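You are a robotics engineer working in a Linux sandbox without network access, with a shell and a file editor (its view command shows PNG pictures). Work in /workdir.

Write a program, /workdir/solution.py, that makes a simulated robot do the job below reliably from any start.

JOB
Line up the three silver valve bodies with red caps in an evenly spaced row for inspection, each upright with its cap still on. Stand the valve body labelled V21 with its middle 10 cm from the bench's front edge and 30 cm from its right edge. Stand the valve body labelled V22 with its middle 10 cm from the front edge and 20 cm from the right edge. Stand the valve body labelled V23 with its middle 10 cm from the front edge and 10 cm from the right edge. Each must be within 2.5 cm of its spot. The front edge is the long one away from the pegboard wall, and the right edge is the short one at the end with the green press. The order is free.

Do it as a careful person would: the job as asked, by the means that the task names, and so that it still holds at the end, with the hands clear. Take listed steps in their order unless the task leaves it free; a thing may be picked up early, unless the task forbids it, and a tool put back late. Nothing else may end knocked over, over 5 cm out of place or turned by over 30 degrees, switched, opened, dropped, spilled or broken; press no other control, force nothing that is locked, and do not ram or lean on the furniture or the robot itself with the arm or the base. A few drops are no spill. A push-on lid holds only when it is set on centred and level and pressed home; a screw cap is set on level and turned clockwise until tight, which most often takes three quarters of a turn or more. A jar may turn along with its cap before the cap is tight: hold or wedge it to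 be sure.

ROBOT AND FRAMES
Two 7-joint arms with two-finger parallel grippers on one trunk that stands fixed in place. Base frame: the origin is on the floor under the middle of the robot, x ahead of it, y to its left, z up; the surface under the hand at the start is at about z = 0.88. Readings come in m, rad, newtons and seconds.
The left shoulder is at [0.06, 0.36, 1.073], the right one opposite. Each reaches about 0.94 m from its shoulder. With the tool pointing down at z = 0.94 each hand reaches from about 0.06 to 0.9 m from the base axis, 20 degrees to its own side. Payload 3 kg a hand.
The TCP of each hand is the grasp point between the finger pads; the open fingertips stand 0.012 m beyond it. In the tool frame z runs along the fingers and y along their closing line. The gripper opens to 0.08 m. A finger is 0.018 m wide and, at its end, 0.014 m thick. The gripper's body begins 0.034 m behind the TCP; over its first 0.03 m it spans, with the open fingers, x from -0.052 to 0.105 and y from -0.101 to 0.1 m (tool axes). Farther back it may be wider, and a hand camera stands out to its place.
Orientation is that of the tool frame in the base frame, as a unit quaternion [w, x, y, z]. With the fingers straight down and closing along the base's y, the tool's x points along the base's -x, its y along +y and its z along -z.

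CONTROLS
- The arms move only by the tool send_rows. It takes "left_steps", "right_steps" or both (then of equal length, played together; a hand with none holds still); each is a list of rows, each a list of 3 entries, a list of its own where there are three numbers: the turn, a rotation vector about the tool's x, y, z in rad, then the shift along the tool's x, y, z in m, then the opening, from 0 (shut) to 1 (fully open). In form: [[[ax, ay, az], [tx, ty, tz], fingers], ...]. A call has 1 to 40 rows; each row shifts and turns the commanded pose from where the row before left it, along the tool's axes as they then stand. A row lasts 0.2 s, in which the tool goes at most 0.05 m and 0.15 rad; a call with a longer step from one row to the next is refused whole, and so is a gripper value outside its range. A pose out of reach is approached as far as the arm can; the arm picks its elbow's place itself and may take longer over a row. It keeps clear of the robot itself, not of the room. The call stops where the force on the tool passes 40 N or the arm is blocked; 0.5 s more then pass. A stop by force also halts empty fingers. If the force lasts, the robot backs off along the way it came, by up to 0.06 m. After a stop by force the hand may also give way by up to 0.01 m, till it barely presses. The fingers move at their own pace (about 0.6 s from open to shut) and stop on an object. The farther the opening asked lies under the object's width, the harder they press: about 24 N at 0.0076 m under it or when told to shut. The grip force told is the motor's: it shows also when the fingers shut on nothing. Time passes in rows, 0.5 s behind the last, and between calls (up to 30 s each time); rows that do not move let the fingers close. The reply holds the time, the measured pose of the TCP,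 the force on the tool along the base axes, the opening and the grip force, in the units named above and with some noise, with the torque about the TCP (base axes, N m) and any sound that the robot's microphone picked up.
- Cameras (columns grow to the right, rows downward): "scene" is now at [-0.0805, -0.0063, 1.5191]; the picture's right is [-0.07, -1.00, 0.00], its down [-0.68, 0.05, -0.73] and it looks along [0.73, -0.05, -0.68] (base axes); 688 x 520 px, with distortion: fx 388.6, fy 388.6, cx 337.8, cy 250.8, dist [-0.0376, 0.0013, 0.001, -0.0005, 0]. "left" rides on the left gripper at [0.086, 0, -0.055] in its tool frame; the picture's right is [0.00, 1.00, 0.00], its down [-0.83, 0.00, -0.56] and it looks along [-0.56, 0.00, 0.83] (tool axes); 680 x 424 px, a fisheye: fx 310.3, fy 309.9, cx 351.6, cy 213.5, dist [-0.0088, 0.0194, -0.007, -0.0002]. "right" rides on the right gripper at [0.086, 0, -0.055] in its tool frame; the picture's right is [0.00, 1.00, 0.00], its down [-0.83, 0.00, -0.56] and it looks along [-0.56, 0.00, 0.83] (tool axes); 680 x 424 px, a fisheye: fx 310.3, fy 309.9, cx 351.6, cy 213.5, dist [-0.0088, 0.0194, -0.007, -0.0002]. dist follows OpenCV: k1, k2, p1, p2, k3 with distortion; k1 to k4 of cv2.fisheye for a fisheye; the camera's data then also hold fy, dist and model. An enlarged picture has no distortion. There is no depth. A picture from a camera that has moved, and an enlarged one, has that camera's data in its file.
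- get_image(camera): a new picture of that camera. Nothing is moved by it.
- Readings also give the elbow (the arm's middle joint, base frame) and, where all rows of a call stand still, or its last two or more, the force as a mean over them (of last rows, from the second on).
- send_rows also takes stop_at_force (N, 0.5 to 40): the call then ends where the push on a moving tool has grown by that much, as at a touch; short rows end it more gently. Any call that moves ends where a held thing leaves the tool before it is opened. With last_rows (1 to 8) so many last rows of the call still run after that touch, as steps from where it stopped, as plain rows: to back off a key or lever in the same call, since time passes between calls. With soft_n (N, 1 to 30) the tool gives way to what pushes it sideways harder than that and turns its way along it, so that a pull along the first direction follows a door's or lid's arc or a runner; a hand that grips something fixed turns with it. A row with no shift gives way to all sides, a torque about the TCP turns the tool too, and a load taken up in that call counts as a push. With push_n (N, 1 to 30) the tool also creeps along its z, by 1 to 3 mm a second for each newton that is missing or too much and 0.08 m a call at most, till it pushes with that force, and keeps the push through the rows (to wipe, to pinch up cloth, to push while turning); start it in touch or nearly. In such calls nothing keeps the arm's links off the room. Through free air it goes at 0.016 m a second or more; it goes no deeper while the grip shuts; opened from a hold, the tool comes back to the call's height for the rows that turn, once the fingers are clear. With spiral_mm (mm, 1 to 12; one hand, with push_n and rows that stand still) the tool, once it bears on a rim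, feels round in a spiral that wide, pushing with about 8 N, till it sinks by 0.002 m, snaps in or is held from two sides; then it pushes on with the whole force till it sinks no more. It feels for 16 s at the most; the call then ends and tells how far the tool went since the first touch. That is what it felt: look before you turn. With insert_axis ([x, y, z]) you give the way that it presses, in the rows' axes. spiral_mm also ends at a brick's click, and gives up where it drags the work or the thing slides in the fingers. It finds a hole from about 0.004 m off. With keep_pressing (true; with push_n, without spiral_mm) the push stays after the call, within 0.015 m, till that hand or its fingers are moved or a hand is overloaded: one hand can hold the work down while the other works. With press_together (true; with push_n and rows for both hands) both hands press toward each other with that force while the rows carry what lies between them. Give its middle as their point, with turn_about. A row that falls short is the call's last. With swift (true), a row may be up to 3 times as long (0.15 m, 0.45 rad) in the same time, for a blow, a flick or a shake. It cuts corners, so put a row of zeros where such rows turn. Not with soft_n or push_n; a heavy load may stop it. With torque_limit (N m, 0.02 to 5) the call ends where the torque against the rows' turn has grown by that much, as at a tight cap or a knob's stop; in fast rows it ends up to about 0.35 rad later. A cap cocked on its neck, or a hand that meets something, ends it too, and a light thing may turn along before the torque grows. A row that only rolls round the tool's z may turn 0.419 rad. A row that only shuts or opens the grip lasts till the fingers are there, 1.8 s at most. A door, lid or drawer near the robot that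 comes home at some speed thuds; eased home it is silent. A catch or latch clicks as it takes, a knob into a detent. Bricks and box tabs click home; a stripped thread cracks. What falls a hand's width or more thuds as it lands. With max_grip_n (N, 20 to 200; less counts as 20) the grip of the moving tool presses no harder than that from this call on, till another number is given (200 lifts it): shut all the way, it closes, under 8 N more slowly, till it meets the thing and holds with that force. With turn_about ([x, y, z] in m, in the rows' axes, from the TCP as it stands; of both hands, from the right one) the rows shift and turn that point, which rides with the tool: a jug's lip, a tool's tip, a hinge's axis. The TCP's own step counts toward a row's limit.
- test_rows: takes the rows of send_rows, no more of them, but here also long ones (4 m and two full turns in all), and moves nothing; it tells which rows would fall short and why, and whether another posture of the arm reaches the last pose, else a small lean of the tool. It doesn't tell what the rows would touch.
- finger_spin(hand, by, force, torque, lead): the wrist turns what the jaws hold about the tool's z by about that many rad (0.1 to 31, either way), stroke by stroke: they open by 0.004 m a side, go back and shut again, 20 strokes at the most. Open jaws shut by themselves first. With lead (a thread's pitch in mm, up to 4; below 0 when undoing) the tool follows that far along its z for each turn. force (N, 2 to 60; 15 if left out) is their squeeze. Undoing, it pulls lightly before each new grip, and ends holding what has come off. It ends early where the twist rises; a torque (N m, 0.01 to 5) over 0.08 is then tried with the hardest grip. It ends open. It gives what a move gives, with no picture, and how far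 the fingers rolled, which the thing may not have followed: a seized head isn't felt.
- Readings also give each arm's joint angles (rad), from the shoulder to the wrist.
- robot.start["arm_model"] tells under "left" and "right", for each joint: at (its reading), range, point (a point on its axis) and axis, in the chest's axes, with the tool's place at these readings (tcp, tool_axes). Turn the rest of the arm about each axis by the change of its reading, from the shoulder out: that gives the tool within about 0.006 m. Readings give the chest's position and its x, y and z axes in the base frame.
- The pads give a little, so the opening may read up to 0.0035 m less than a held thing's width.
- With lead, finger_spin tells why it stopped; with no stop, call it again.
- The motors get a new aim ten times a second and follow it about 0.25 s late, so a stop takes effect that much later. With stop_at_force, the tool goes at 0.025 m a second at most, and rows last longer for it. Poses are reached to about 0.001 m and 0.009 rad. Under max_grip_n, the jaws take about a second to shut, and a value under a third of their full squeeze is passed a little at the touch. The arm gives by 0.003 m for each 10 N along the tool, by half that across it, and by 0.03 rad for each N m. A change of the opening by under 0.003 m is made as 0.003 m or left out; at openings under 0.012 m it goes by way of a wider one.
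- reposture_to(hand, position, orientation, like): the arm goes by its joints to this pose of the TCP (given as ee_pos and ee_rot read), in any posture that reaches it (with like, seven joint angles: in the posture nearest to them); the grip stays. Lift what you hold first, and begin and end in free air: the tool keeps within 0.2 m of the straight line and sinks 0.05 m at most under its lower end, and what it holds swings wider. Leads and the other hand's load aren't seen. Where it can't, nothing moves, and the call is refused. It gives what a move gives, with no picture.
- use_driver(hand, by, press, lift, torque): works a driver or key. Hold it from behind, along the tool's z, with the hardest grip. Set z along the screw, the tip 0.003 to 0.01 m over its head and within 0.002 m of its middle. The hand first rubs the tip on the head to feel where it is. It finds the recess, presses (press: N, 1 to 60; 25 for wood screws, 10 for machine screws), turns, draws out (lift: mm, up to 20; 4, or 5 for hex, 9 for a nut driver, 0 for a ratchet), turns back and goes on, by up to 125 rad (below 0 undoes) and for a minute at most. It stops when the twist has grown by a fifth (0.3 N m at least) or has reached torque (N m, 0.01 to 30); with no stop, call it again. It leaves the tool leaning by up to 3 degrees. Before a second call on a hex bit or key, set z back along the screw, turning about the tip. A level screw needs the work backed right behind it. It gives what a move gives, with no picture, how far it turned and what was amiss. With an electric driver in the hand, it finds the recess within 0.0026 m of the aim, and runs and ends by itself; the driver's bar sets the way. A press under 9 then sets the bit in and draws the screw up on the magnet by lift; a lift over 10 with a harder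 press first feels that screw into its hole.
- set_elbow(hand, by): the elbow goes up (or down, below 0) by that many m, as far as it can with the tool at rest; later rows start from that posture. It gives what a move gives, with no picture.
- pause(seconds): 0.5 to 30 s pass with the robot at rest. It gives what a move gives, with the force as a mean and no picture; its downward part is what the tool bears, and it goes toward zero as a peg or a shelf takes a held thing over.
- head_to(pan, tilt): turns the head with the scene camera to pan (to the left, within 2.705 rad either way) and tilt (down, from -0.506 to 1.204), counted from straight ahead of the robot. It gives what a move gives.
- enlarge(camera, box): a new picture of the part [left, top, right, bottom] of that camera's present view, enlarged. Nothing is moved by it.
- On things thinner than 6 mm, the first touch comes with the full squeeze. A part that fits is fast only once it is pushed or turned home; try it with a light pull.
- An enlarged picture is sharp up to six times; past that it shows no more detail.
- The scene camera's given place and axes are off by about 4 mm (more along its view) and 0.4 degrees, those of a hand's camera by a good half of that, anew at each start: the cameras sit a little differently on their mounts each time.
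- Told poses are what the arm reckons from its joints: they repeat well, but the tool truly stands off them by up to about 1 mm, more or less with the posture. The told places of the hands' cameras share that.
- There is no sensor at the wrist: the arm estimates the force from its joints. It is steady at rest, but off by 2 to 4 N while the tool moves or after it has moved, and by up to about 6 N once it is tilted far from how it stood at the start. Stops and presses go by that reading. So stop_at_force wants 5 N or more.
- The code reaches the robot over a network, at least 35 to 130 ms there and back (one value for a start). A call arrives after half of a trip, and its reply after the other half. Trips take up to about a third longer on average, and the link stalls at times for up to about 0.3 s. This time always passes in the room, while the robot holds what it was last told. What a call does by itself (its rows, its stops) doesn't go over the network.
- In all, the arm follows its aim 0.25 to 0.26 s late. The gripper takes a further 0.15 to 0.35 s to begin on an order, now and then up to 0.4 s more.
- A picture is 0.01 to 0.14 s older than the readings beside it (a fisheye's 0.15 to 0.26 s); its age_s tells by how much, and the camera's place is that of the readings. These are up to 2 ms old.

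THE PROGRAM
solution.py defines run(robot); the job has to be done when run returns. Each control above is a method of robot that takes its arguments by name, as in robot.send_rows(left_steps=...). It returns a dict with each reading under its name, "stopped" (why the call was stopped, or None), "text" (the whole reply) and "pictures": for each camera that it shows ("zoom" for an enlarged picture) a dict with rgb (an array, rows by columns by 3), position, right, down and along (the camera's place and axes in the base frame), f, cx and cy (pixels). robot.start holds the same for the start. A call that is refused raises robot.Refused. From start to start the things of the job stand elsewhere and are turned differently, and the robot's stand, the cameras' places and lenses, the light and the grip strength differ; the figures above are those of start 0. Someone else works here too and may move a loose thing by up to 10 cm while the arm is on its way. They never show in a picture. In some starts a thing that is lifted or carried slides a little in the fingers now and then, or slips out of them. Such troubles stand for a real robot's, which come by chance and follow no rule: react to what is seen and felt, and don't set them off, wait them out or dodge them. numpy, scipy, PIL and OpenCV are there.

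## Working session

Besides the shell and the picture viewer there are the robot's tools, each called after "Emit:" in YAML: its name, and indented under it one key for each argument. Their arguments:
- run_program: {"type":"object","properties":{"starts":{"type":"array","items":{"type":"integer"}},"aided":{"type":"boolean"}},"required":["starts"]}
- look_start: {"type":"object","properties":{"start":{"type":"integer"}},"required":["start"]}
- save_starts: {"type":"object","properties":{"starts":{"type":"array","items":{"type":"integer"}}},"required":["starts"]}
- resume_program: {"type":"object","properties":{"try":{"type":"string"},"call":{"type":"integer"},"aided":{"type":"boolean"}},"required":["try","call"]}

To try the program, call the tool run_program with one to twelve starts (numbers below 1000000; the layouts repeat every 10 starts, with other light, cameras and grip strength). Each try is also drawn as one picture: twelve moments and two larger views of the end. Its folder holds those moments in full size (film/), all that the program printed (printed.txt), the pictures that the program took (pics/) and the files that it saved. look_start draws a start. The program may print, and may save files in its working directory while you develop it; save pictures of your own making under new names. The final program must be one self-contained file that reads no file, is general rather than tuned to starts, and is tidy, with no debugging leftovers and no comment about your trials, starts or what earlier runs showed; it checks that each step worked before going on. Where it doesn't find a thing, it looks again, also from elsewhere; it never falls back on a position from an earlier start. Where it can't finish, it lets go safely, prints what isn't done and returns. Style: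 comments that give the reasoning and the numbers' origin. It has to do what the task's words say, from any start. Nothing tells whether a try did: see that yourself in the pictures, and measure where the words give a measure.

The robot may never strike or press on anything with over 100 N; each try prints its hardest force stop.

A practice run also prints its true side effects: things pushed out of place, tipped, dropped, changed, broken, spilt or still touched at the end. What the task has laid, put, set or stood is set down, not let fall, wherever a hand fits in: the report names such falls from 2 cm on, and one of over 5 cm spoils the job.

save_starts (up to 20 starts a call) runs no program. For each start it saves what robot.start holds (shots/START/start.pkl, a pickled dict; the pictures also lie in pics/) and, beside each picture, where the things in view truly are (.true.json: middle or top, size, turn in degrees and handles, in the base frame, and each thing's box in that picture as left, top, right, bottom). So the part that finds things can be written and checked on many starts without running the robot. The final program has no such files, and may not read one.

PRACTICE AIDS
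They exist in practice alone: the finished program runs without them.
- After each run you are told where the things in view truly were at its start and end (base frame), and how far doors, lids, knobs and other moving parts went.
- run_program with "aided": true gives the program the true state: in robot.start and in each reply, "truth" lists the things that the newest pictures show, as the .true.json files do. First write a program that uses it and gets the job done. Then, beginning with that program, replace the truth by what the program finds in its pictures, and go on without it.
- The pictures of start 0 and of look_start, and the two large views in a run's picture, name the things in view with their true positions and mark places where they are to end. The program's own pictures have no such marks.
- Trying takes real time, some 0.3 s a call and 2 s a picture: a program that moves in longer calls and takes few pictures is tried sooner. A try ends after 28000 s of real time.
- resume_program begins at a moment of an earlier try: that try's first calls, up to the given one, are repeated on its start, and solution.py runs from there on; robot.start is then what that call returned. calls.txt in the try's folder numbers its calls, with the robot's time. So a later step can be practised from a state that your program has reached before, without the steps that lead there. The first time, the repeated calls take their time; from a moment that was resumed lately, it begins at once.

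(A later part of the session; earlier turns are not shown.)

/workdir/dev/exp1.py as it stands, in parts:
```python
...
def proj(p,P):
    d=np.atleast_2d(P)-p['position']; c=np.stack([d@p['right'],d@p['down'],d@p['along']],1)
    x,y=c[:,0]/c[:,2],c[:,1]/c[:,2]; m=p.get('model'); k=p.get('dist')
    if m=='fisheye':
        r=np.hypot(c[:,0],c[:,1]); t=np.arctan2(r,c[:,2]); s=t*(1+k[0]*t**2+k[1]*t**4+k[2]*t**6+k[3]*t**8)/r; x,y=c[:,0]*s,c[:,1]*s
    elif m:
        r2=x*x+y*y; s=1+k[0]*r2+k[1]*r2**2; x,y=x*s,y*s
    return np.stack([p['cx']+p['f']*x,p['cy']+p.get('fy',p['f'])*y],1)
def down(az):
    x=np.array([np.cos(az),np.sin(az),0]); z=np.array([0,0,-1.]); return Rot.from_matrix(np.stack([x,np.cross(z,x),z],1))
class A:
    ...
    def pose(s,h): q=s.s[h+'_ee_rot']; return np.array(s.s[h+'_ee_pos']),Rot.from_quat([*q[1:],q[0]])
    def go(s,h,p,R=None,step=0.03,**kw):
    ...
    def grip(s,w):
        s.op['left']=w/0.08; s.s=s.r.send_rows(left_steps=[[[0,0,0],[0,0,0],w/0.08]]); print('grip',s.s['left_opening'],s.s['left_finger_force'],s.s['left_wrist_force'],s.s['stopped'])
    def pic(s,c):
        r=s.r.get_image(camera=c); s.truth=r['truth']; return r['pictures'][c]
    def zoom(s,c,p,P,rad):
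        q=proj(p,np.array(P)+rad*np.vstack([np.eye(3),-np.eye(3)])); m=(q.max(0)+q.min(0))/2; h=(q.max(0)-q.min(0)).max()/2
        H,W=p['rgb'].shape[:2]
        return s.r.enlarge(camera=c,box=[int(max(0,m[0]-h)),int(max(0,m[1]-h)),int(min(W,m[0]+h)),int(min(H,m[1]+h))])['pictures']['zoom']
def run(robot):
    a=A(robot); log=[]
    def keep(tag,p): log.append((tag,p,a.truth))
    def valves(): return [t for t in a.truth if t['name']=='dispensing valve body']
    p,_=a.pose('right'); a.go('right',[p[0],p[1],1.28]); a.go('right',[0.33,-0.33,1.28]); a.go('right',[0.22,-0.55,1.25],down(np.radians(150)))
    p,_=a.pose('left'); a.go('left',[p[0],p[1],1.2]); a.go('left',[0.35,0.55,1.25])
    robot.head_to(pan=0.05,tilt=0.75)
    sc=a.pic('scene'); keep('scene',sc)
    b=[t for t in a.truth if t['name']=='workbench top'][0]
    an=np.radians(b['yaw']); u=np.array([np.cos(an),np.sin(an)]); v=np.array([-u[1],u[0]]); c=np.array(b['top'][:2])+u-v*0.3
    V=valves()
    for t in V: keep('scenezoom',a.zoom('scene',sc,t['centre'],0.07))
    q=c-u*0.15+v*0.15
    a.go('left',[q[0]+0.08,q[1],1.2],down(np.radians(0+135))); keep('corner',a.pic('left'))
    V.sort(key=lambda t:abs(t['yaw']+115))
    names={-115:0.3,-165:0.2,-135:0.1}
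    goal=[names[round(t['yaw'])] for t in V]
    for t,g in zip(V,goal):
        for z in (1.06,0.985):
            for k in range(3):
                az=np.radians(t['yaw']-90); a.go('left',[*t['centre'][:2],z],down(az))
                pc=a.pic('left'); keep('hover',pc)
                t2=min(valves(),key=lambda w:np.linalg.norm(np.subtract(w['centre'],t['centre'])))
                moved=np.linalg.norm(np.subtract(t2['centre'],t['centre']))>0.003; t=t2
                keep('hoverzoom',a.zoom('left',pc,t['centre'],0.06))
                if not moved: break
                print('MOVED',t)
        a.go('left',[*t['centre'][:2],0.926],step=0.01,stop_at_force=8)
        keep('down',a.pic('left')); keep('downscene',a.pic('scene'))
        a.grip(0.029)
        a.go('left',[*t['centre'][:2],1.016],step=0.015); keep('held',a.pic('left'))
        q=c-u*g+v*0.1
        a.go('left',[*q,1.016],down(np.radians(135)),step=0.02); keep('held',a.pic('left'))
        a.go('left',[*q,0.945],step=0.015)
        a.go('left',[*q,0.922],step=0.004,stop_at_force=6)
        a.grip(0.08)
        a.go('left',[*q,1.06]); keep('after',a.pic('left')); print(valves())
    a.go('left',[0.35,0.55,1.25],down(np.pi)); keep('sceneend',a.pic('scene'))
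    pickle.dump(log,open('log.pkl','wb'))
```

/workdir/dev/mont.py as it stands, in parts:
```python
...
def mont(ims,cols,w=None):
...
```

View /workdir/runs/003_start0/film.png

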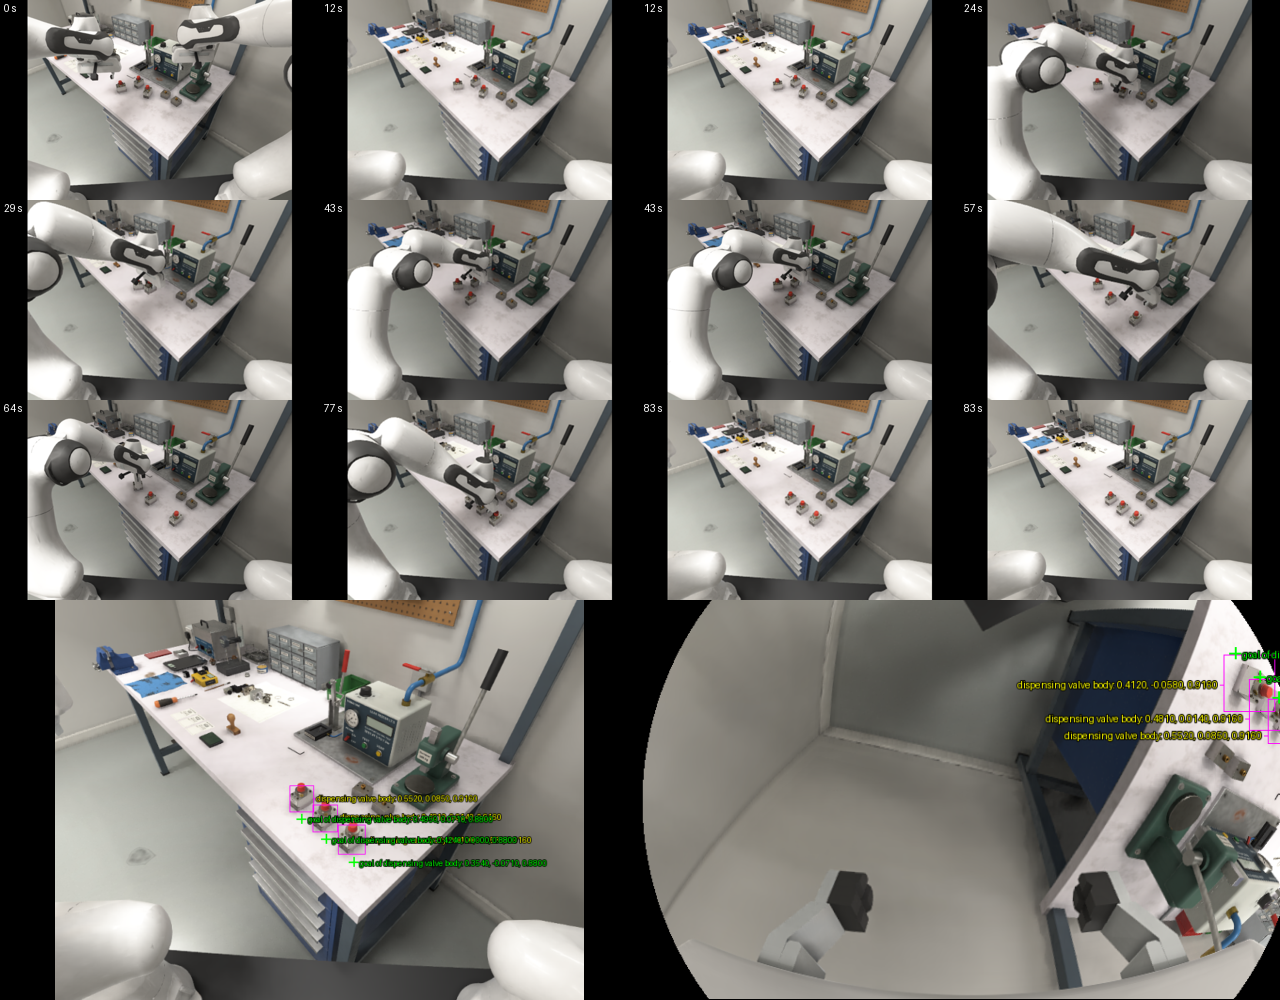

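```bash
cd /workdir; ls runs/003_start0; grep -v '^\[' runs/003_start0/printed.txt | cut -c1-200 | head -22
```

```text
calls.txt
film
film.png
log.pkl
pics
printed.txt
solution.py
go right [ 0.565 -0.218  1.28 ] err [-0.1 -0.4 -0.4] 0.002 None F [2.2, 3.1, 1.2] op 0.08 0.1 t 1.8 [0.173, -0.087, 0.096, 1.635, 0.009, 1.593, 0.269] []
go right [ 0.33 -0.33  1.28] err [ 0.2 -0.4 -0.5] 0.003 None F [2.5, 2.0, 2.3] op 0.08 0.1 t 4.2 [0.133, -0.85, -0.014, 2.26, -0.009, 1.73, 0.122] []
go right [ 0.22 -0.55  1.25] err [-0.1 -0.3  1.4] 0.003 None F [2.9, 1.6, 0.8] op 0.08 0.0 t 6.5 [-0.161, -1.056, -0.349, 2.365, -0.312, 1.794, 0.113] []
go left [0.547 0.232 1.2  ] err [0.3 0.2 0.7] 0.002 None F [-0.1, 0.6, -0.2] op 0.08 0.1 t 7.9 [0.138, -0.188, 0.11, 1.948, 0.019, 1.377, 0.241] []
go left [0.35 0.55 1.25] err [ 0.1 -1.1  0.4] 0.0 None F [0.2, 0.4, 0.7] op 0.08 0.0 t 11.1 [-0.096, -0.702, -0.321, 2.217, -0.202, 1.597, -0.353] []
go left [ 0.561 -0.057  1.2  ] err [-0.6  0.4  0.1] 0.002 None F [-0.8, 0.1, 0.1] op 0.08 0.0 t 17.6 [0.422, 0.326, 0.342, 1.319, -0.106, 1.515, -0.031] []
go left [0.618 0.011 1.06 ] err [ 0.6 -0.5 -0.1] 0.005 None F [-1.3, 0.4, -0.1] op 0.08 0.2 t 19.5 [0.349, 0.36, 0.248, 1.621, -0.098, 1.175, 0.183] []
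go left [0.618 0.011 0.985] err [ 0.2  0.1 -0.3] 0.004 None F [0.3, 0.9, 1.2] op 0.08 0.0 t 21.0 [0.349, 0.422, 0.239, 1.726, -0.112, 1.004, 0.19] []
go left [0.618 0.011 0.926] err [ 0.  -0.4 -0.5] 0.0 None F [-1.0, -0.5, 0.8] op 0.08 0.0 t 24.1 [0.358, 0.501, 0.225, 1.768, -0.134, 0.888, 0.206] []
grip 0.0379 22.8 [-1.1, -0.4, 0.8] None
go left [0.618 0.011 1.016] err [-0.4  0.9  0. ] 0.0 None F [-0.9, 0.7, -2.6] op 0.0379 22.7 t 27.7 [0.347, 0.387, 0.243, 1.696, -0.099, 1.072, 0.183] []
go left [0.552 0.084 1.016] err [ 0.1 -0.3 -0.7] 0.005 None F [0.2, -0.2, -3.7] op 0.0379 22.5 t 29.3 [0.243, 0.11, 0.274, 2.086, -0.033, 0.951, -0.255] []
go left [0.552 0.084 0.945] err [0.9 0.2 0.2] 0.007 None F [0.1, 0.4, -3.0] op 0.0379 21.9 t 31.0 [0.251, 0.215, 0.264, 2.149, -0.082, 0.784, -0.22] []
go left [0.552 0.084 0.922] err [0.2 0.7 3.8] 0.002 stopped in row 6 (left hand): the force on the tool changed by as much as was asked; the commanded pose now lies on the row's line, as far along as 
grip 0.08 0.0 [0.8, 0.3, 0.4] None
go left [0.552 0.084 1.06 ] err [-0.6 -0.3  0.1] 0.0 None F [0.4, 0.3, 0.6] op 0.08 0.0 t 36.3 [0.239, 0.056, 0.278, 2.032, -0.017, 1.052, -0.262] []
go left [0.717 0.068 1.06 ] err [ 0.1 -0.6  0. ] 0.002 None F [-0.8, 0.1, 1.7] op 0.08 0.0 t 38.1 [0.258, 0.581, 0.225, 1.279, -0.127, 1.297, -0.305] []
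go left [0.717 0.068 0.985] err [ 0.4 -0.5 -0.1] 0.002 None F [0.6, -0.3, 1.5] op 0.08 0.0 t 39.5 [0.257, 0.625, 0.216, 1.403, -0.141, 1.129, -0.295] []
go left [0.717 0.068 0.926] err [-0.2  1.  -1.2] 0.003 None F [-0.4, -0.1, 0.3] op 0.08 0.0 t 42.5 [0.258, 0.686, 0.206, 1.457, -0.155, 1.014, -0.288] []
grip 0.0379 21.6 [-0.8, -0.2, 0.3] None
go left [0.717 0.068 1.016] err [ 0.1  0.4 -0.4] 0.003 None F [-0.1, 0.1, -3.7] op 0.0379 21.3 t 46.1 [0.257, 0.599, 0.218, 1.365, -0.133, 1.192, -0.3] []
go left [ 0.41  -0.057  1.016] err [-0.1 -0.1 -1.2] 0.0 None F [-0.2, 1.0, -3.3] op 0.0379 21.3 t 50.1 [0.463, 0.058, 0.414, 2.157, -0.03, 0.934, 0.106] []
```

```bash
cd /workdir; cat > dev/v1.py <<'E'
import pickle,sys,cv2,numpy as np
sys.path.insert(0,'dev'); from mont import mont; from exp1 import proj
L=pickle.load(open('runs/003_start0/log.pkl','rb'))
print([(i,l[0]) for i,l in enumerate(L)])
def mark(p):
    im=p['rgb'][:,:,::-1].copy()
    for P,c in (([0.269,-0.057,0.88],(0,0,255)),([0.2126,-0.071,0.88],(0,160,0))):
        q=proj(p,P)[0]; cv2.circle(im,(int(round(q[0])),int(round(q[1]))),4,c,1)
    return im
cv2.imwrite('dev/a.png',mont([mark(L[i][1]) for i in (0,4,5,6,7,8,9,10,11)],3,2000))
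E
python3 dev/v1.py
```

```text
[(0, 'scene'), (1, 'scenezoom'), (2, 'scenezoom'), (3, 'scenezoom'), (4, 'corner'), (5, 'hover'), (6, 'hoverzoom'), (7, 'hover'), (8, 'hoverzoom'), (9, 'down'), (10, 'downscene'), (11, 'held'), (12, 'held'), (13, 'after'), (14, 'hover'), (15, 'hoverzoom'), (16, 'hover'), (17, 'hoverzoom'), (18, 'down'), (19, 'downscene'), (20, 'held'), (21, 'held'), (22, 'after'), (23, 'hover'), (24, 'hoverzoom'), (25, 'hover'), (26, 'hoverzoom'), (27, 'down'), (28, 'downscene'), (29, 'held'), (30, 'held'), (31, 'after'), (32, 'sceneend')]
```

View /workdir/dev/a.png

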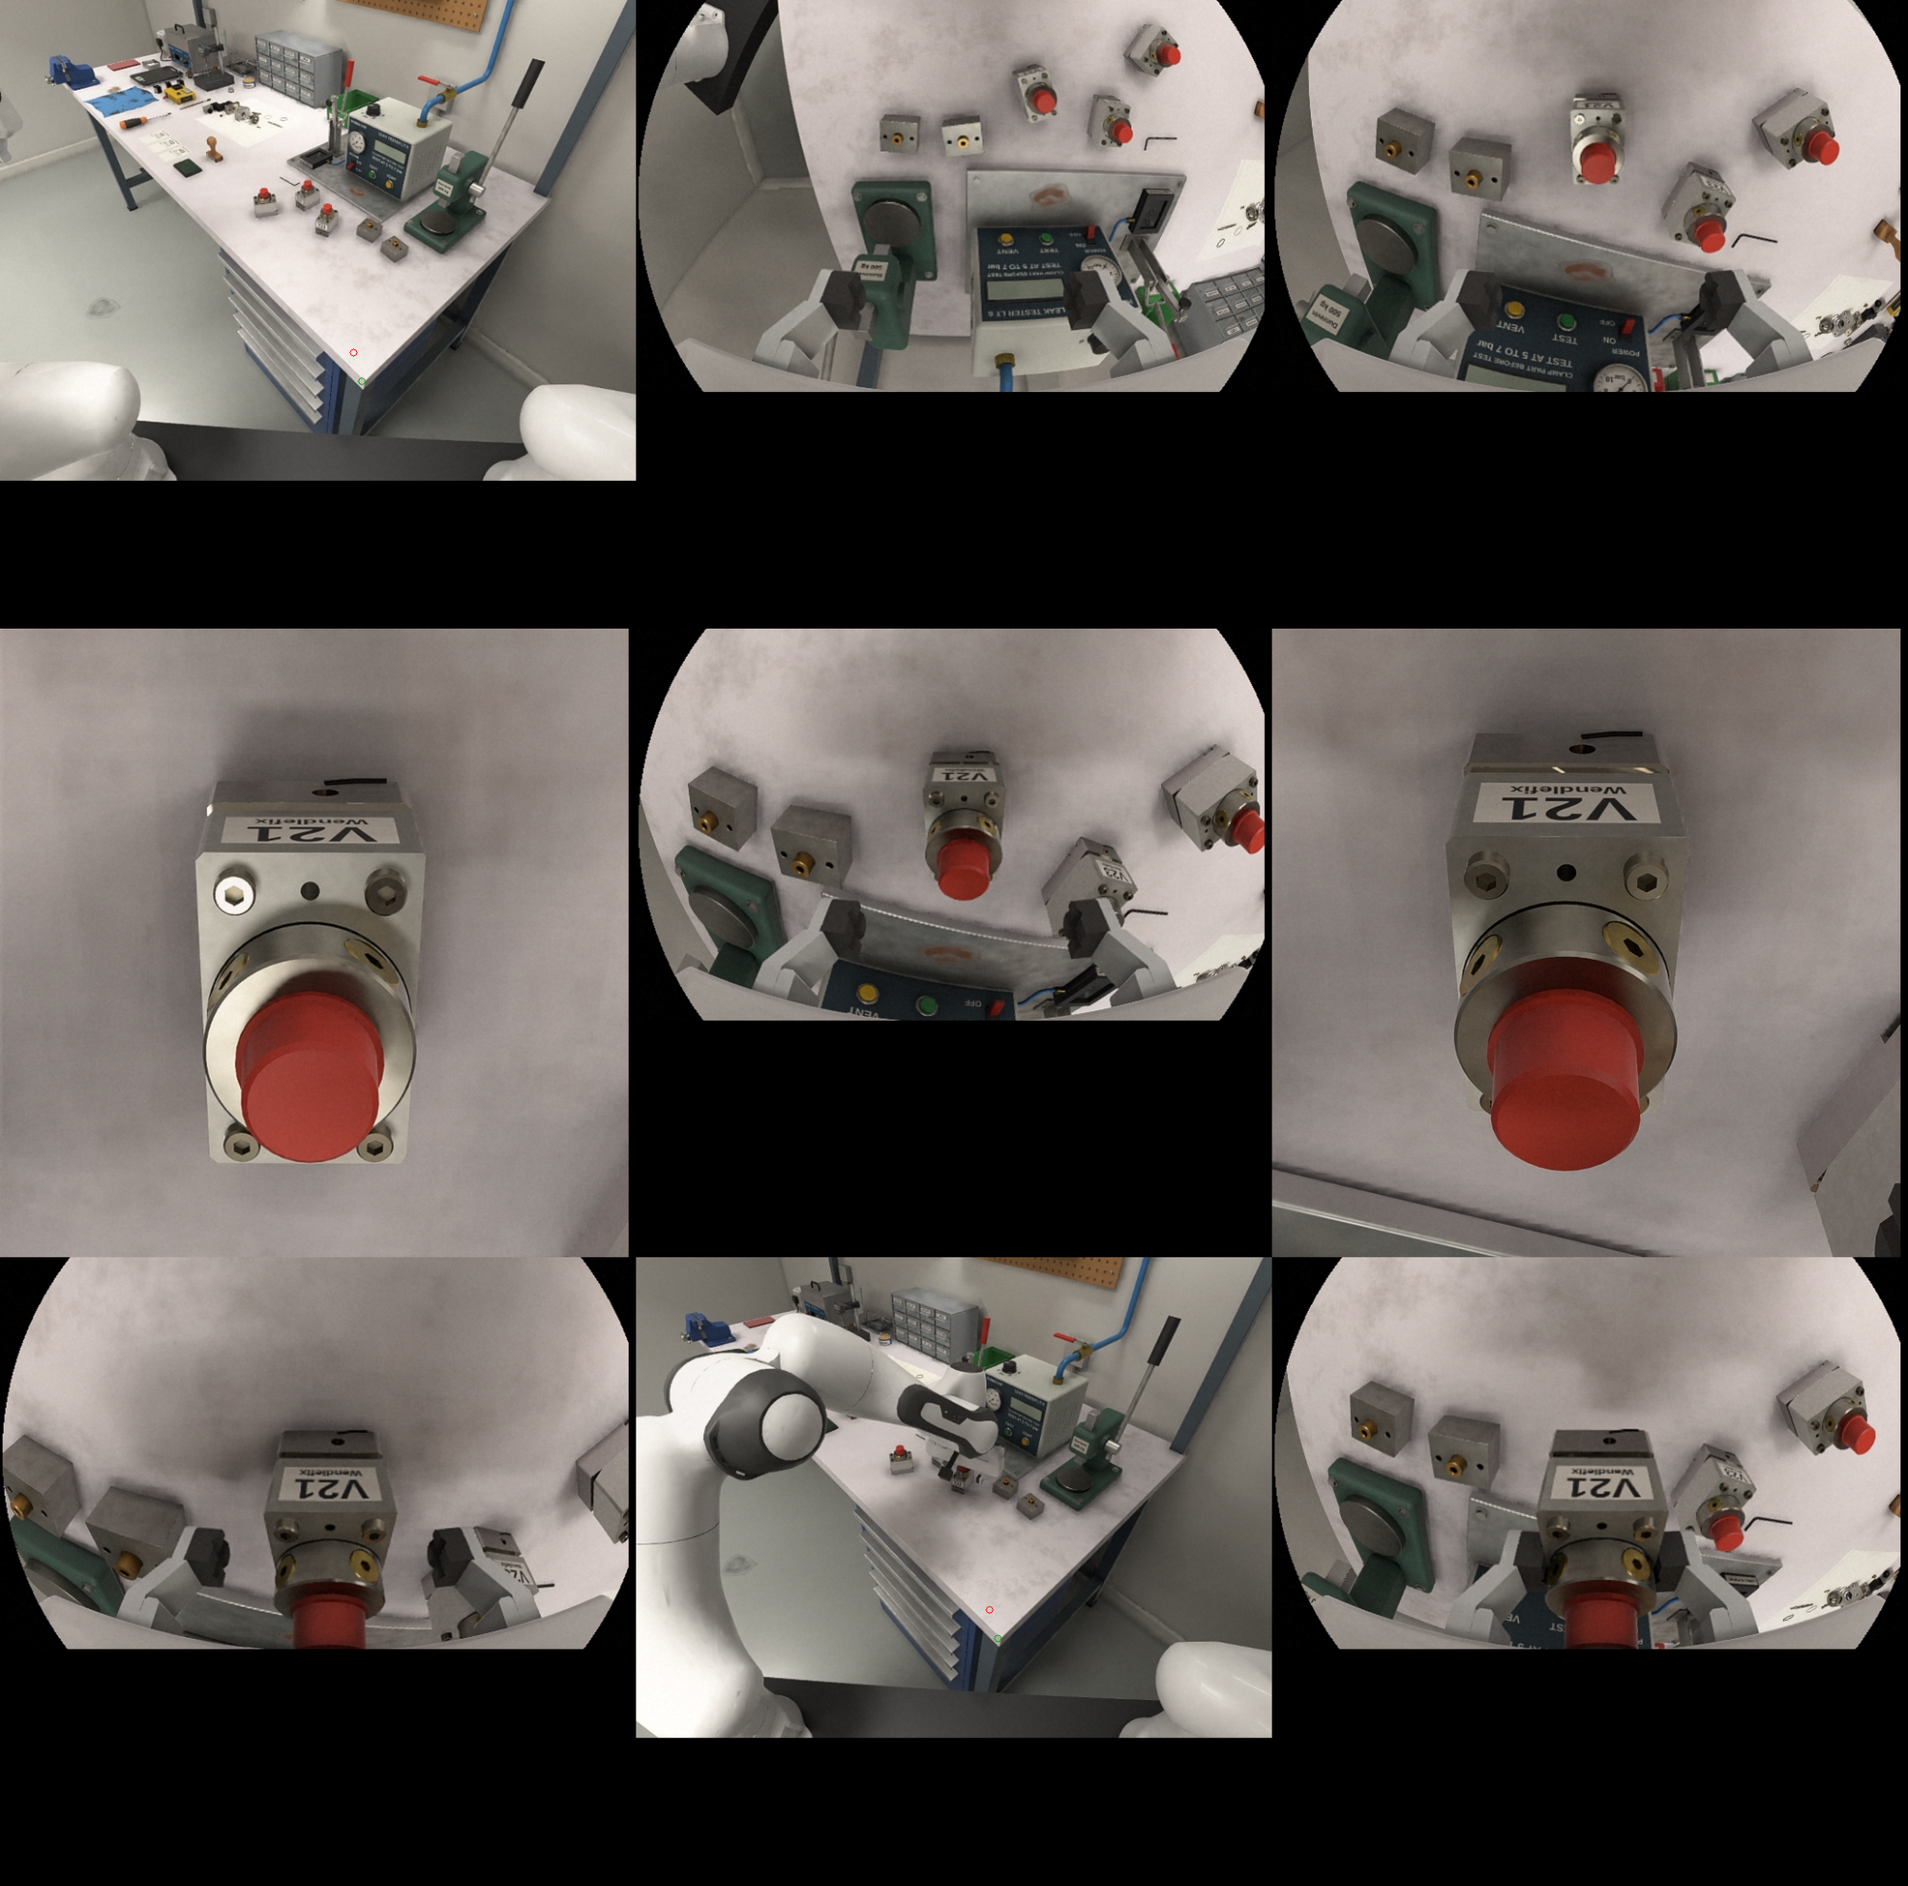

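```bash
cd /workdir; cat > dev/v2.py <<'E'
import pickle,sys,cv2,numpy as np
sys.path.insert(0,'dev'); from mont import mont; from exp1 import proj
L=pickle.load(open('runs/003_start0/log.pkl','rb'))
s=0.936
def ray(p,u,v):
    d=p['along']+p['right']*(u-p['cx'])/p['f']+p['down']*(v-p['cy'])/p['f']; return d/np.linalg.norm(d)
a,b=L[6][1],L[8][1]
c=np.array([0.618,0.011,0.88]); az=np.radians(155); ex=np.array([np.cos(az),np.sin(az),0]); ey=np.array([-ex[1],ex[0],0])
pts={'hole':((314,902),(1586,884)),'scrL':((237,905),(1504,891)),'scrR':((390,904),(1667,891)),'topedge':((314,863),(1586,847)),'labTL':((222,854),(1491,833)),'labTR':((404,854),(1683,833)),'labBL':((227,827),(1498,793)),'bottom':((314,791),(1586,742)),'captop':((314,1118),(1585,1137)),'basehole':((329,802),(1602,758))}
for k,(p,q) in pts.items():
    d1=ray(a,p[0]/s,(p[1]-636.6)/s); d2=ray(b,(q[0]-1288)/s,(q[1]-636.6)/s)
    t=np.linalg.lstsq(np.stack([d1,-d2],1),b['position']-a['position'],rcond=None)[0]
    P=a['position']+t[0]*d1-c; print(k,np.round([P@ex*1000,P@ey*1000,P[2]*1000],1))
# rectified views on the top plane and the end face
def rect(p,o,e1,e2,n1,n2,res):
    g1,g2=np.meshgrid(np.arange(*n1,res),np.arange(*n2,res))
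    P=o+g1[...,None]*e1+g2[...,None]*e2
    q=proj(p,P.reshape(-1,3)).reshape(*g1.shape,2).astype(np.float32)
    return cv2.remap(p['rgb'],q[...,0],q[...,1],cv2.INTER_LINEAR)[:,:,::-1].copy()
ims=[]
for i in (6,8,9):
    im=rect(L[i][1],c+ex*0.030+[0,0,0.05],ey,np.array([0,0,-1.]),(-0.03,0.03),(0,0.06),0.0001)
    for k in range(0,600,50): cv2.line(im,(0,k),(15 if k%100 else 30,k),(0,255,0)); cv2.line(im,(k,0),(k,15 if k%100 else 30),(0,255,0))
    ims.append(im)
cv2.imwrite('dev/a.png',mont(ims,3,1500))
E
python3 dev/v2.py
```

```text
hole [22.3 -1.8 44.7]
scrL [23.1 10.7 48.5]
scrR [ 23.1 -14.2  48.3]
topedge [28.7 -1.8 44.6]
labTL [28.9 13.4 40.2]
labTR [ 28.7 -16.8  39.6]
labBL [29.3 13.3 25.3]
bottom [29.2 -2.3 -0.7]
captop [-1.1 -1.6 76.3]
basehole [29.4 -5.   8.6]
```

View /workdir/dev/a.png

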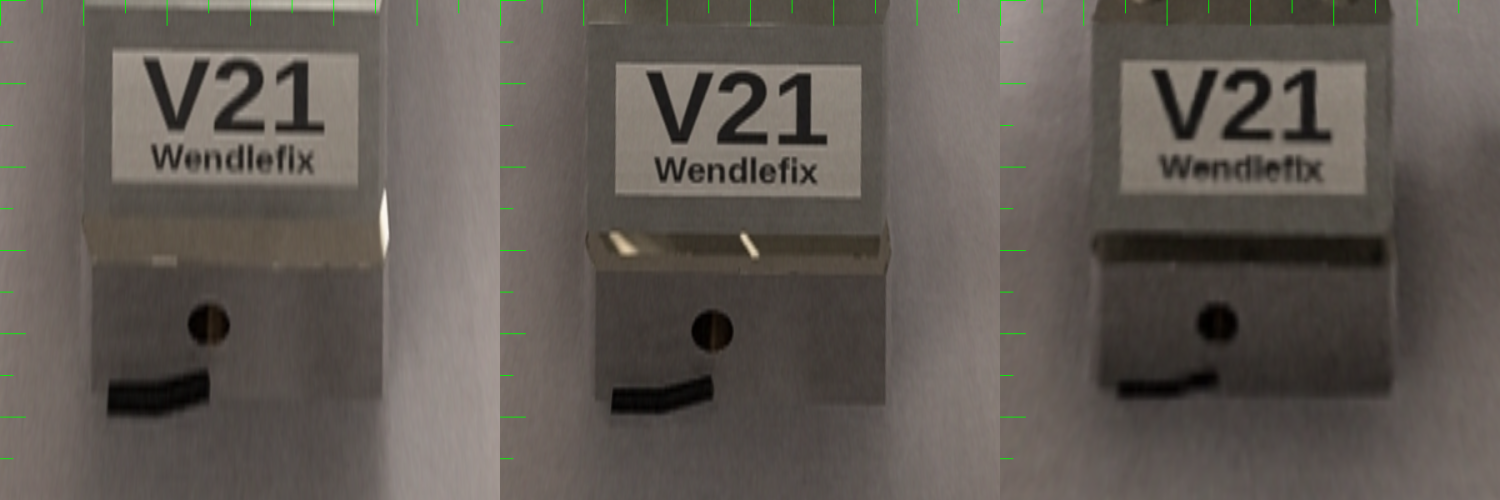

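```bash
cd /workdir; python3 - <<'E'
s=open('dev/exp1.py').read()
head=s[:s.index('def run(robot)')]
run='''def run(robot):
    a=A(robot); log=[]
    def keep(tag,p): log.append((tag,p,a.truth,{k:v for k,v in a.s.items() if k not in('pictures','truth')}))
    def valves(): return [t for t in a.truth if t['name']=='dispensing valve body']
    def show(tag): print('   TRUTH',tag,[(t['name'][:4],t['centre'],t['yaw'],t['tilt']) for t in a.truth if t['name'] in('dispensing valve body','stem guide block')])
    p,_=a.pose('right'); a.go('right',[p[0],p[1],1.28]); a.go('right',[0.33,-0.33,1.28]); a.go('right',[0.22,-0.55,1.25],down(np.radians(150)))
    p,_=a.pose('left'); a.go('left',[p[0],p[1],1.2]); a.go('left',[0.35,0.55,1.25])
    robot.head_to(pan=0.05,tilt=0.75)
    sc=a.pic('scene'); keep('scene',sc); show('scene')
    b=[t for t in a.truth if t['name']=='workbench top'][0]
    an=np.radians(b['yaw']); u=np.array([np.cos(an),np.sin(an)]); v=np.array([-u[1],u[0]]); c=np.array(b['top'][:2])+u*1.05-v*0.33
    V=valves()
    for t in V: keep('scenezoom',a.zoom('scene',sc,t['centre'],0.07))
    def rowview():
        R=down(np.radians(135))*Rot.from_rotvec([0,np.radians(30),0])
        q=np.array([*(c-u*0.2+v*0.08),1.2])-R.apply([0.086,0,-0.055])
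        a.go('left',q,R); keep('row',a.pic('left')); show('row')
    rowview()
    names={-115:0.3,-165:0.2,-135:0.1}
    V.sort(key=lambda t:abs(t['yaw']+115))
    goal=[names[min(names,key=lambda n:abs(n-t['yaw']))] for t in V]
    try:
      for t,g in zip(V,goal):
        for z in (1.06,0.985):
            for k in range(3):
                az=np.radians(t['yaw']-90); a.go('left',[*t['centre'][:2],z],down(az))
                pc=a.pic('left'); keep('hover',pc)
                t2=min(valves(),key=lambda w:np.linalg.norm(np.subtract(w['centre'],t['centre']))+abs(w['yaw']-t['yaw'])*0.003)
                moved=np.linalg.norm(np.subtract(t2['centre'],t['centre']))>0.003; t=t2
                if not moved: break
                print('MOVED',t); show('moved')
        a.go('left',[*t['centre'][:2],0.926],step=0.01,stop_at_force=8)
        keep('down',a.pic('left')); show('down')
        a.grip(0.029)
        a.go('left',[*t['centre'][:2],1.016],step=0.015); keep('held',a.pic('left')); show('held')
        q=c-u*g+v*0.1
        a.go('left',[*q,1.016],down(np.radians(135)),step=0.02); keep('held',a.pic('left')); show('held2')
        a.go('left',[*q,0.922],step=0.01,stop_at_force=6)
        a.grip(0.08)
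        a.go('left',[*q,1.06])
      rowview()
      a.go('left',[0.35,0.55,1.25],down(np.pi)); keep('sceneend',a.pic('scene')); show('end')
    finally:
      pickle.dump(log,open('log.pkl','wb'))
'''
open('dev/exp2.py','w').write(head+run)
E
cp dev/exp2.py solution.py
```

```text
(no output)
```

Emit:
run_program:
  starts: [1,2,3,4,5,6,7,8]
  aided: true

```text
start 1: the program ran to its end; ended at 89 s after 58 calls; force stops 0; side effects: none; picture: runs/004_start1/film.png
truly, at the start (base frame, m): dispensing valve body middle [0.65, 0.0, 0.916], turned -115.0 degrees; workbench top top [1.223, 0.474, 0.88], turned -135.0 degrees; dispensing valve body middle [0.707, 0.17, 0.916], turned -165.0 degrees; dispensing valve body middle [0.749, 0.057, 0.916], turned -135.0 degrees; press ram middle [0.654, -0.237, 1.043], slid to 0.0 (shut 0.0, open 0.026); press lever middle [0.656, -0.317, 1.164], turned to -0.0 degrees (shut 0.0, open 105.0); bronze bush middle [0.569, -0.166, 0.912], slid to 0.0 (shut 0.0, open 0.01); dust cap middle [0.707, 0.17, 0.948], turned -165.0 degrees; stem guide block middle [0.569, -0.166, 0.895], turned -141.0 degrees; bronze bush middle [0.633, -0.11, 0.912], slid to 0.0 (shut 0.0, open 0.01); stem guide block middle [0.633, -0.11, 0.895], turned -127.0 degrees; dust cap middle [0.651, 0.0, 0.948], turned -115.0 degrees; vent button middle [0.789, -0.123, 0.932], slid to -0.0 (shut 0.0, open 0.003); dust cap middle [0.75, 0.057, 0.948], turned -135.0 degrees; hex key middle [0.866, 0.166, 0.881], turned -130.0 degrees; test button middle [0.835, -0.078, 0.932], slid to -0.0 (shut 0.0, open 0.003)
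truly, at the end (base frame, m): dispensing valve body middle [0.53, 0.107, 0.916], turned -135.0 degrees; workbench top top [1.223, 0.474, 0.88], turned -135.0 degrees; dispensing valve body middle [0.459, 0.035, 0.916], turned -135.0 degrees; dispensing valve body middle [0.389, -0.035, 0.916], turned -135.0 degrees
truly, parts that move: press ram slides from 0 (shut) to 26 (open) mm: 0 at the start, 0 to 0 on the way, 0 at the end; press lever turns from 0 (shut) to 105 (open) degrees: -0 at the start, -0 to -0 on the way, -0 at the end; bronze bush slides from 0 (shut) to 10 (open) mm: 0 at the start, 0 to 0 on the way, 0 at the end; vent button slides from 0 (shut) to 3 (open) mm: -0 at the start, -0 to -0 on the way, -0 at the end; test button slides from 0 (shut) to 3 (open) mm: -0 at the start, -0 to -0 on the way, -0 at the end; tester power switch turns from -25 (shut) to 25 (open) degrees: -25 at the start, -25 to -25 on the way, -25 at the end; pressure regulator knob turns from 0 (shut) to 270 (open) degrees: 0 at the start, 0 to 0 on the way, 0 at the end; top tool cabinet drawer slides from 0 (shut) to 475 (open) mm: 0 at the start, 0 to 0 on the way, 0 at the end
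648, -0.106, 1.03, -0.96] []
go left [0.707 0.17  0.926] err [-0.2  0.   0.4] 0.0 None F [1.8, -1.0, -0.7] op 0.0793 0.1 t 67.7 [0.126, 0.539, 0.185, 1.698, -0.124, 0.911, -0.948] []
   TRUTH down [('disp', [0.53, 0.107, 0.916], -135.0, 0), ('disp', [0.707, 0.17, 0.916], -165.0, 0), ('disp', [0.389, -0.035, 0.916], -135.0, 0), ('stem', [0.633, -0.11, 0.895], -127.0, 0)]
grip 0.0378 31.2 [1.8, -0.7, -0.6] None
go left [0.707 0.17  1.016] err [-0.3  0.2 -0.1] 0.0 None F [-1.3, -1.3, -5.4] op 0.0378 32.0 t 71.1 [0.115, 0.436, 0.202, 1.62, -0.099, 1.093, -0.965] []
   TRUTH held [('disp', [0.53, 0.107, 0.916], -135.0, 0), ('disp', [0.707, 0.171, 1.005], -165.0, 0), ('disp', [0.389, -0.035, 0.916], -135.0, 0), ('stem', [0.633, -0.11, 0.895], -127.0, 0)]
go left [0.459 0.036 1.016] err [0.3 0.5 0.4] 0.009 None F [2.0, -0.3, -5.4] op 0.0378 32.4 t 74.7 [0.335, -0.035, 0.346, 2.257, 0.014, 0.922, -0.12] []
   TRUTH held2 [('disp', [0.53, 0.107, 0.916], -135.0, 0), ('disp', [0.46, 0.036, 1.005], -135.0, 0), ('disp', [0.389, -0.035, 0.916], -135.0, 0), ('stem', [0.633, -0.11, 0.895], -127.0, 0), ('stem', [0.569, -0.166, 0.895], -141.0, 0)]
go left [0.459 0.036 0.922] err [ 0.4 -0.8  4.8] 0.009 stopped in row 10 (left hand): the force on the tool changed by as much as was asked; the commanded pose now lies on the row's line, as far along as the tool got F [0.6, 0.2, -2.3] op 0.0378 32.0 t 79.3 [0.342, 0.126, 0.34, 2.33, -0.068, 0.696, -0.052] [('stopped in row 10 (left hand)', "the force on the tool changed by as much as was asked; the commanded pose now lies on the row's line, as far along as the tool got")]
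grip 0.08 0.1 [0.4, 0.2, 0.3] None
go left [0.459 0.036 1.06 ] err [-0.   0.2  0. ] 0.003 None F [-0.6, -1.8, -2.0] op 0.08 0.0 t 82.6 [0.333, -0.091, 0.342, 2.199, 0.033, 1.031, -0.127] []
go left [0.478 0.017 1.109] err [0.2 0.4 0.5] 0.004 None F [-0.8, -1.6, 1.3] op 0.08 0.1 t 84.1 [0.4, 0.335, 0.367, 1.503, -0.126, 1.855, -0.007] []
   TRUTH row [('disp', [0.53, 0.107, 0.916], -135.0, 0), ('disp', [0.459, 0.035, 0.916], -135.0, 0), ('disp', [0.389, -0.035, 0.916], -135.0, 0), ('stem', [0.633, -0.11, 0.895], -127.0, 0), ('stem', [0.569, -0.166, 0.895], -141.0, 0)]
go left [0.35 0.55 1.25] err [ 0.9 -0.1 -1.7] 0.003 None F [-0.7, -1.9, -1.1] op 0.08 0.1 t 88.6 [-0.122, -0.691, -0.307, 2.218, -0.192, 1.59, -0.363] []
   TRUTH end [('disp', [0.53, 0.107, 0.916], -135.0, 0), ('disp', [0.459, 0.035, 0.916], -135.0, 0), ('disp', [0.389, -0.035, 0.916], -135.0, 0)]

start 2: the program ran to its end; ended at 86 s after 58 calls; force stops 0; side effects: none; picture: runs/004_start2/film.png
truly, at the start (base frame, m): dispensing valve body middle [0.628, -0.05, 0.916], turned -115.0 degrees; workbench top top [1.259, 0.438, 0.88], turned -135.0 degrees; dispensing valve body middle [0.685, 0.12, 0.916], turned -165.0 degrees; dispensing valve body middle [0.727, 0.007, 0.916], turned -135.0 degrees; press ram middle [0.689, -0.272, 1.043], slid to 0.0 (shut 0.0, open 0.026); press lever middle [0.692, -0.352, 1.164], turned to -0.0 degrees (shut 0.0, open 105.0); bronze bush middle [0.547, -0.216, 0.912], slid to 0.0 (shut 0.0, open 0.01); stem guide block middle [0.547, -0.216, 0.895], turned -141.0 degrees; bronze bush middle [0.611, -0.16, 0.912], slid to 0.0 (shut 0.0, open 0.01); stem guide block middle [0.611, -0.16, 0.895], turned -127.0 degrees; dust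 cap middle [0.629, -0.05, 0.948], turned -115.0 degrees; dust cap middle [0.685, 0.12, 0.948], turned -165.0 degrees; vent button middle [0.825, -0.159, 0.932], slid to -0.0 (shut 0.0, open 0.003); dust cap middle [0.728, 0.006, 0.948], turned -135.0 degrees; test button middle [0.87, -0.113, 0.932], slid to -0.0 (shut 0.0, open 0.003); pressure regulator knob middle [0.952, -0.106, 1.094], turned to 0.0 degrees (shut 0.0, open 270.0)
truly, at the end (base frame, m): dispensing valve body middle [0.567, 0.069, 0.916], turned -135.0 degrees; workbench top top [1.259, 0.438, 0.88], turned -135.0 degrees; dispensing valve body middle [0.496, -0.001, 0.916], turned -135.0 degrees; dispensing valve body middle [0.425, -0.072, 0.916], turned -135.0 degrees
truly, parts that move: press ram slides from 0 (shut) to 26 (open) mm: 0 at the start, 0 to 0 on the way, 0 at the end; press lever turns from 0 (shut) to 105 (open) degrees: -0 at the start, -0 to -0 on the way, -0 at the end; bronze bush slides from 0 (shut) to 10 (open) mm: 0 at the start, 0 to 0 on the way, 0 at the end; vent button slides from 0 (shut) to 3 (open) mm: -0 at the start, -0 to -0 on the way, -0 at the end; test button slides from 0 (shut) to 3 (open) mm: -0 at the start, -0 to -0 on the way, -0 at the end; pressure regulator knob turns from 0 (shut) to 270 (open) degrees: 0 at the start, 0 to 0 on the way, 0 at the end; air valve lever turns from 0 (shut) to 90 (open) degrees: 0 at the start, 0 to 0 on the way, 0 at the end; tester power switch turns from -25 (shut) to 25 (open) degrees: -25 at the start, -25 to -25 on the way, -25 at the end
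 -0.1] 0.0 None F [0.9, 0.6, 0.5] op 0.0801 0.0 t 64.9 [0.143, 0.538, 0.255, 1.712, -0.164, 0.913, -0.843] []
   TRUTH down [('disp', [0.567, 0.069, 0.916], -135.0, 0), ('disp', [0.685, 0.12, 0.916], -165.0, 0), ('disp', [0.425, -0.072, 0.916], -135.0, 0), ('stem', [0.611, -0.16, 0.895], -127.0, 0), ('stem', [0.547, -0.216, 0.895], -141.0, 0)]
grip 0.0378 33.2 [-0.9, 1.1, -0.4] None
go left [0.685 0.12  1.016] err [ 0.1 -0.7  0.1] 0.002 None F [-0.8, 0.5, -4.4] op 0.0378 33.5 t 68.5 [0.134, 0.431, 0.276, 1.635, -0.129, 1.094, -0.862] []
   TRUTH held [('disp', [0.567, 0.069, 0.916], -135.0, 0), ('disp', [0.685, 0.119, 1.006], -165.0, 0), ('disp', [0.425, -0.072, 0.916], -135.0, 0), ('stem', [0.611, -0.16, 0.895], -127.0, 0)]
go left [ 0.495 -0.     1.016] err [-0.7  0.8 -0.1] 0.005 None F [0.6, 0.6, -3.3] op 0.0378 33.6 t 71.5 [0.339, 0.113, 0.361, 2.082, -0.047, 0.955, -0.066] []
   TRUTH held2 [('disp', [0.567, 0.069, 0.916], -135.0, 0), ('disp', [0.495, 0.0, 1.006], -135.0, 0), ('disp', [0.425, -0.072, 0.916], -135.0, 0), ('stem', [0.611, -0.16, 0.895], -127.0, 0), ('stem', [0.547, -0.216, 0.895], -141.0, 0)]
go left [ 0.495 -0.     0.922] err [ 0.6 -0.4  3.8] 0.0 stopped in row 10 (left hand): the force on the tool changed by as much as was asked; the commanded pose now lies on the row's line, as far along as the tool got F [0.3, 1.1, -1.9] op 0.0378 33.1 t 76.2 [0.356, 0.262, 0.34, 2.149, -0.124, 0.75, -0.014] [('stopped in row 10 (left hand)', "the force on the tool changed by as much as was asked; the commanded pose now lies on the row's line, as far along as the tool got")]
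grip 0.0801 0.0 [-0.5, 0.0, 0.1] None
go left [ 0.495 -0.     1.06 ] err [-0.4 -0.3 -0.3] 0.0 None F [-0.4, -0.6, -1.8] op 0.0801 0.2 t 79.5 [0.335, 0.066, 0.365, 2.021, -0.024, 1.059, -0.08] []
go left [ 0.514 -0.019  1.109] err [-0.  -0.   0.5] 0.007 None F [-0.3, 0.2, -1.4] op 0.0801 0.1 t 81.0 [0.461, 0.531, 0.358, 1.21, -0.173, 1.95, 0.017] []
   TRUTH row [('disp', [0.567, 0.069, 0.916], -135.0, 0), ('disp', [0.496, -0.001, 0.916], -135.0, 0), ('disp', [0.425, -0.072, 0.916], -135.0, 0), ('stem', [0.611, -0.16, 0.895], -127.0, 0), ('stem', [0.547, -0.216, 0.895], -141.0, 0)]
go left [0.35 0.55 1.25] err [ 0.1 -0.8  4.3] 0.008 None F [-0.8, 0.3, -0.3] op 0.0801 0.1 t 85.8 [-0.119, -0.689, -0.302, 2.203, -0.197, 1.607, -0.36] []
   TRUTH end [('disp', [0.567, 0.069, 0.916], -135.0, 0), ('disp', [0.496, -0.001, 0.916], -135.0, 0), ('disp', [0.425, -0.072, 0.916], -135.0, 0)]

start 3: the program ran to its end; ended at 94 s after 58 calls; force stops 0; side effects: none; picture: runs/004_start3/film.png
truly, at the start (base frame, m): dispensing valve body middle [0.617, 0.01, 0.916], turned -115.0 degrees; workbench top top [1.153, 0.403, 0.88], turned -135.0 degrees; dispensing valve body middle [0.674, 0.18, 0.916], turned -165.0 degrees; dispensing valve body middle [0.716, 0.066, 0.916], turned -135.0 degrees; press ram middle [0.583, -0.307, 1.043], slid to 0.0 (shut 0.0, open 0.026); press lever middle [0.586, -0.388, 1.164], turned to -0.0 degrees (shut 0.0, open 105.0); dust cap middle [0.674, 0.179, 0.948], turned -165.0 degrees; bronze bush middle [0.536, -0.157, 0.912], slid to 0.0 (shut 0.0, open 0.01); stem guide block middle [0.536, -0.157, 0.895], turned -141.0 degrees; bronze bush middle [0.6, -0.1, 0.912], slid to 0.0 (shut 0.0, open 0.01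); dust cap middle [0.617, 0.009, 0.948], turned -115.0 degrees; stem guide block middle [0.6, -0.1, 0.895], turned -127.0 degrees; dust cap middle [0.716, 0.066, 0.948], turned -135.0 degrees; vent button middle [0.719, -0.194, 0.932], slid to -0.0 (shut 0.0, open 0.003); test button middle [0.764, -0.149, 0.932], slid to -0.0 (shut 0.0, open 0.003); pressure regulator knob middle [0.846, -0.141, 1.094], turned to 0.0 degrees (shut 0.0, open 270.0)
truly, at the end (base frame, m): dispensing valve body middle [0.46, 0.035, 0.916], turned -135.0 degrees; workbench top top [1.153, 0.403, 0.88], turned -135.0 degrees; dispensing valve body middle [0.39, -0.035, 0.916], turned -135.0 degrees; dispensing valve body middle [0.319, -0.106, 0.916], turned -135.0 degrees; press lever middle [0.586, -0.388, 1.164], turned to -0.0 degrees (shut 0.0, open 105.0)
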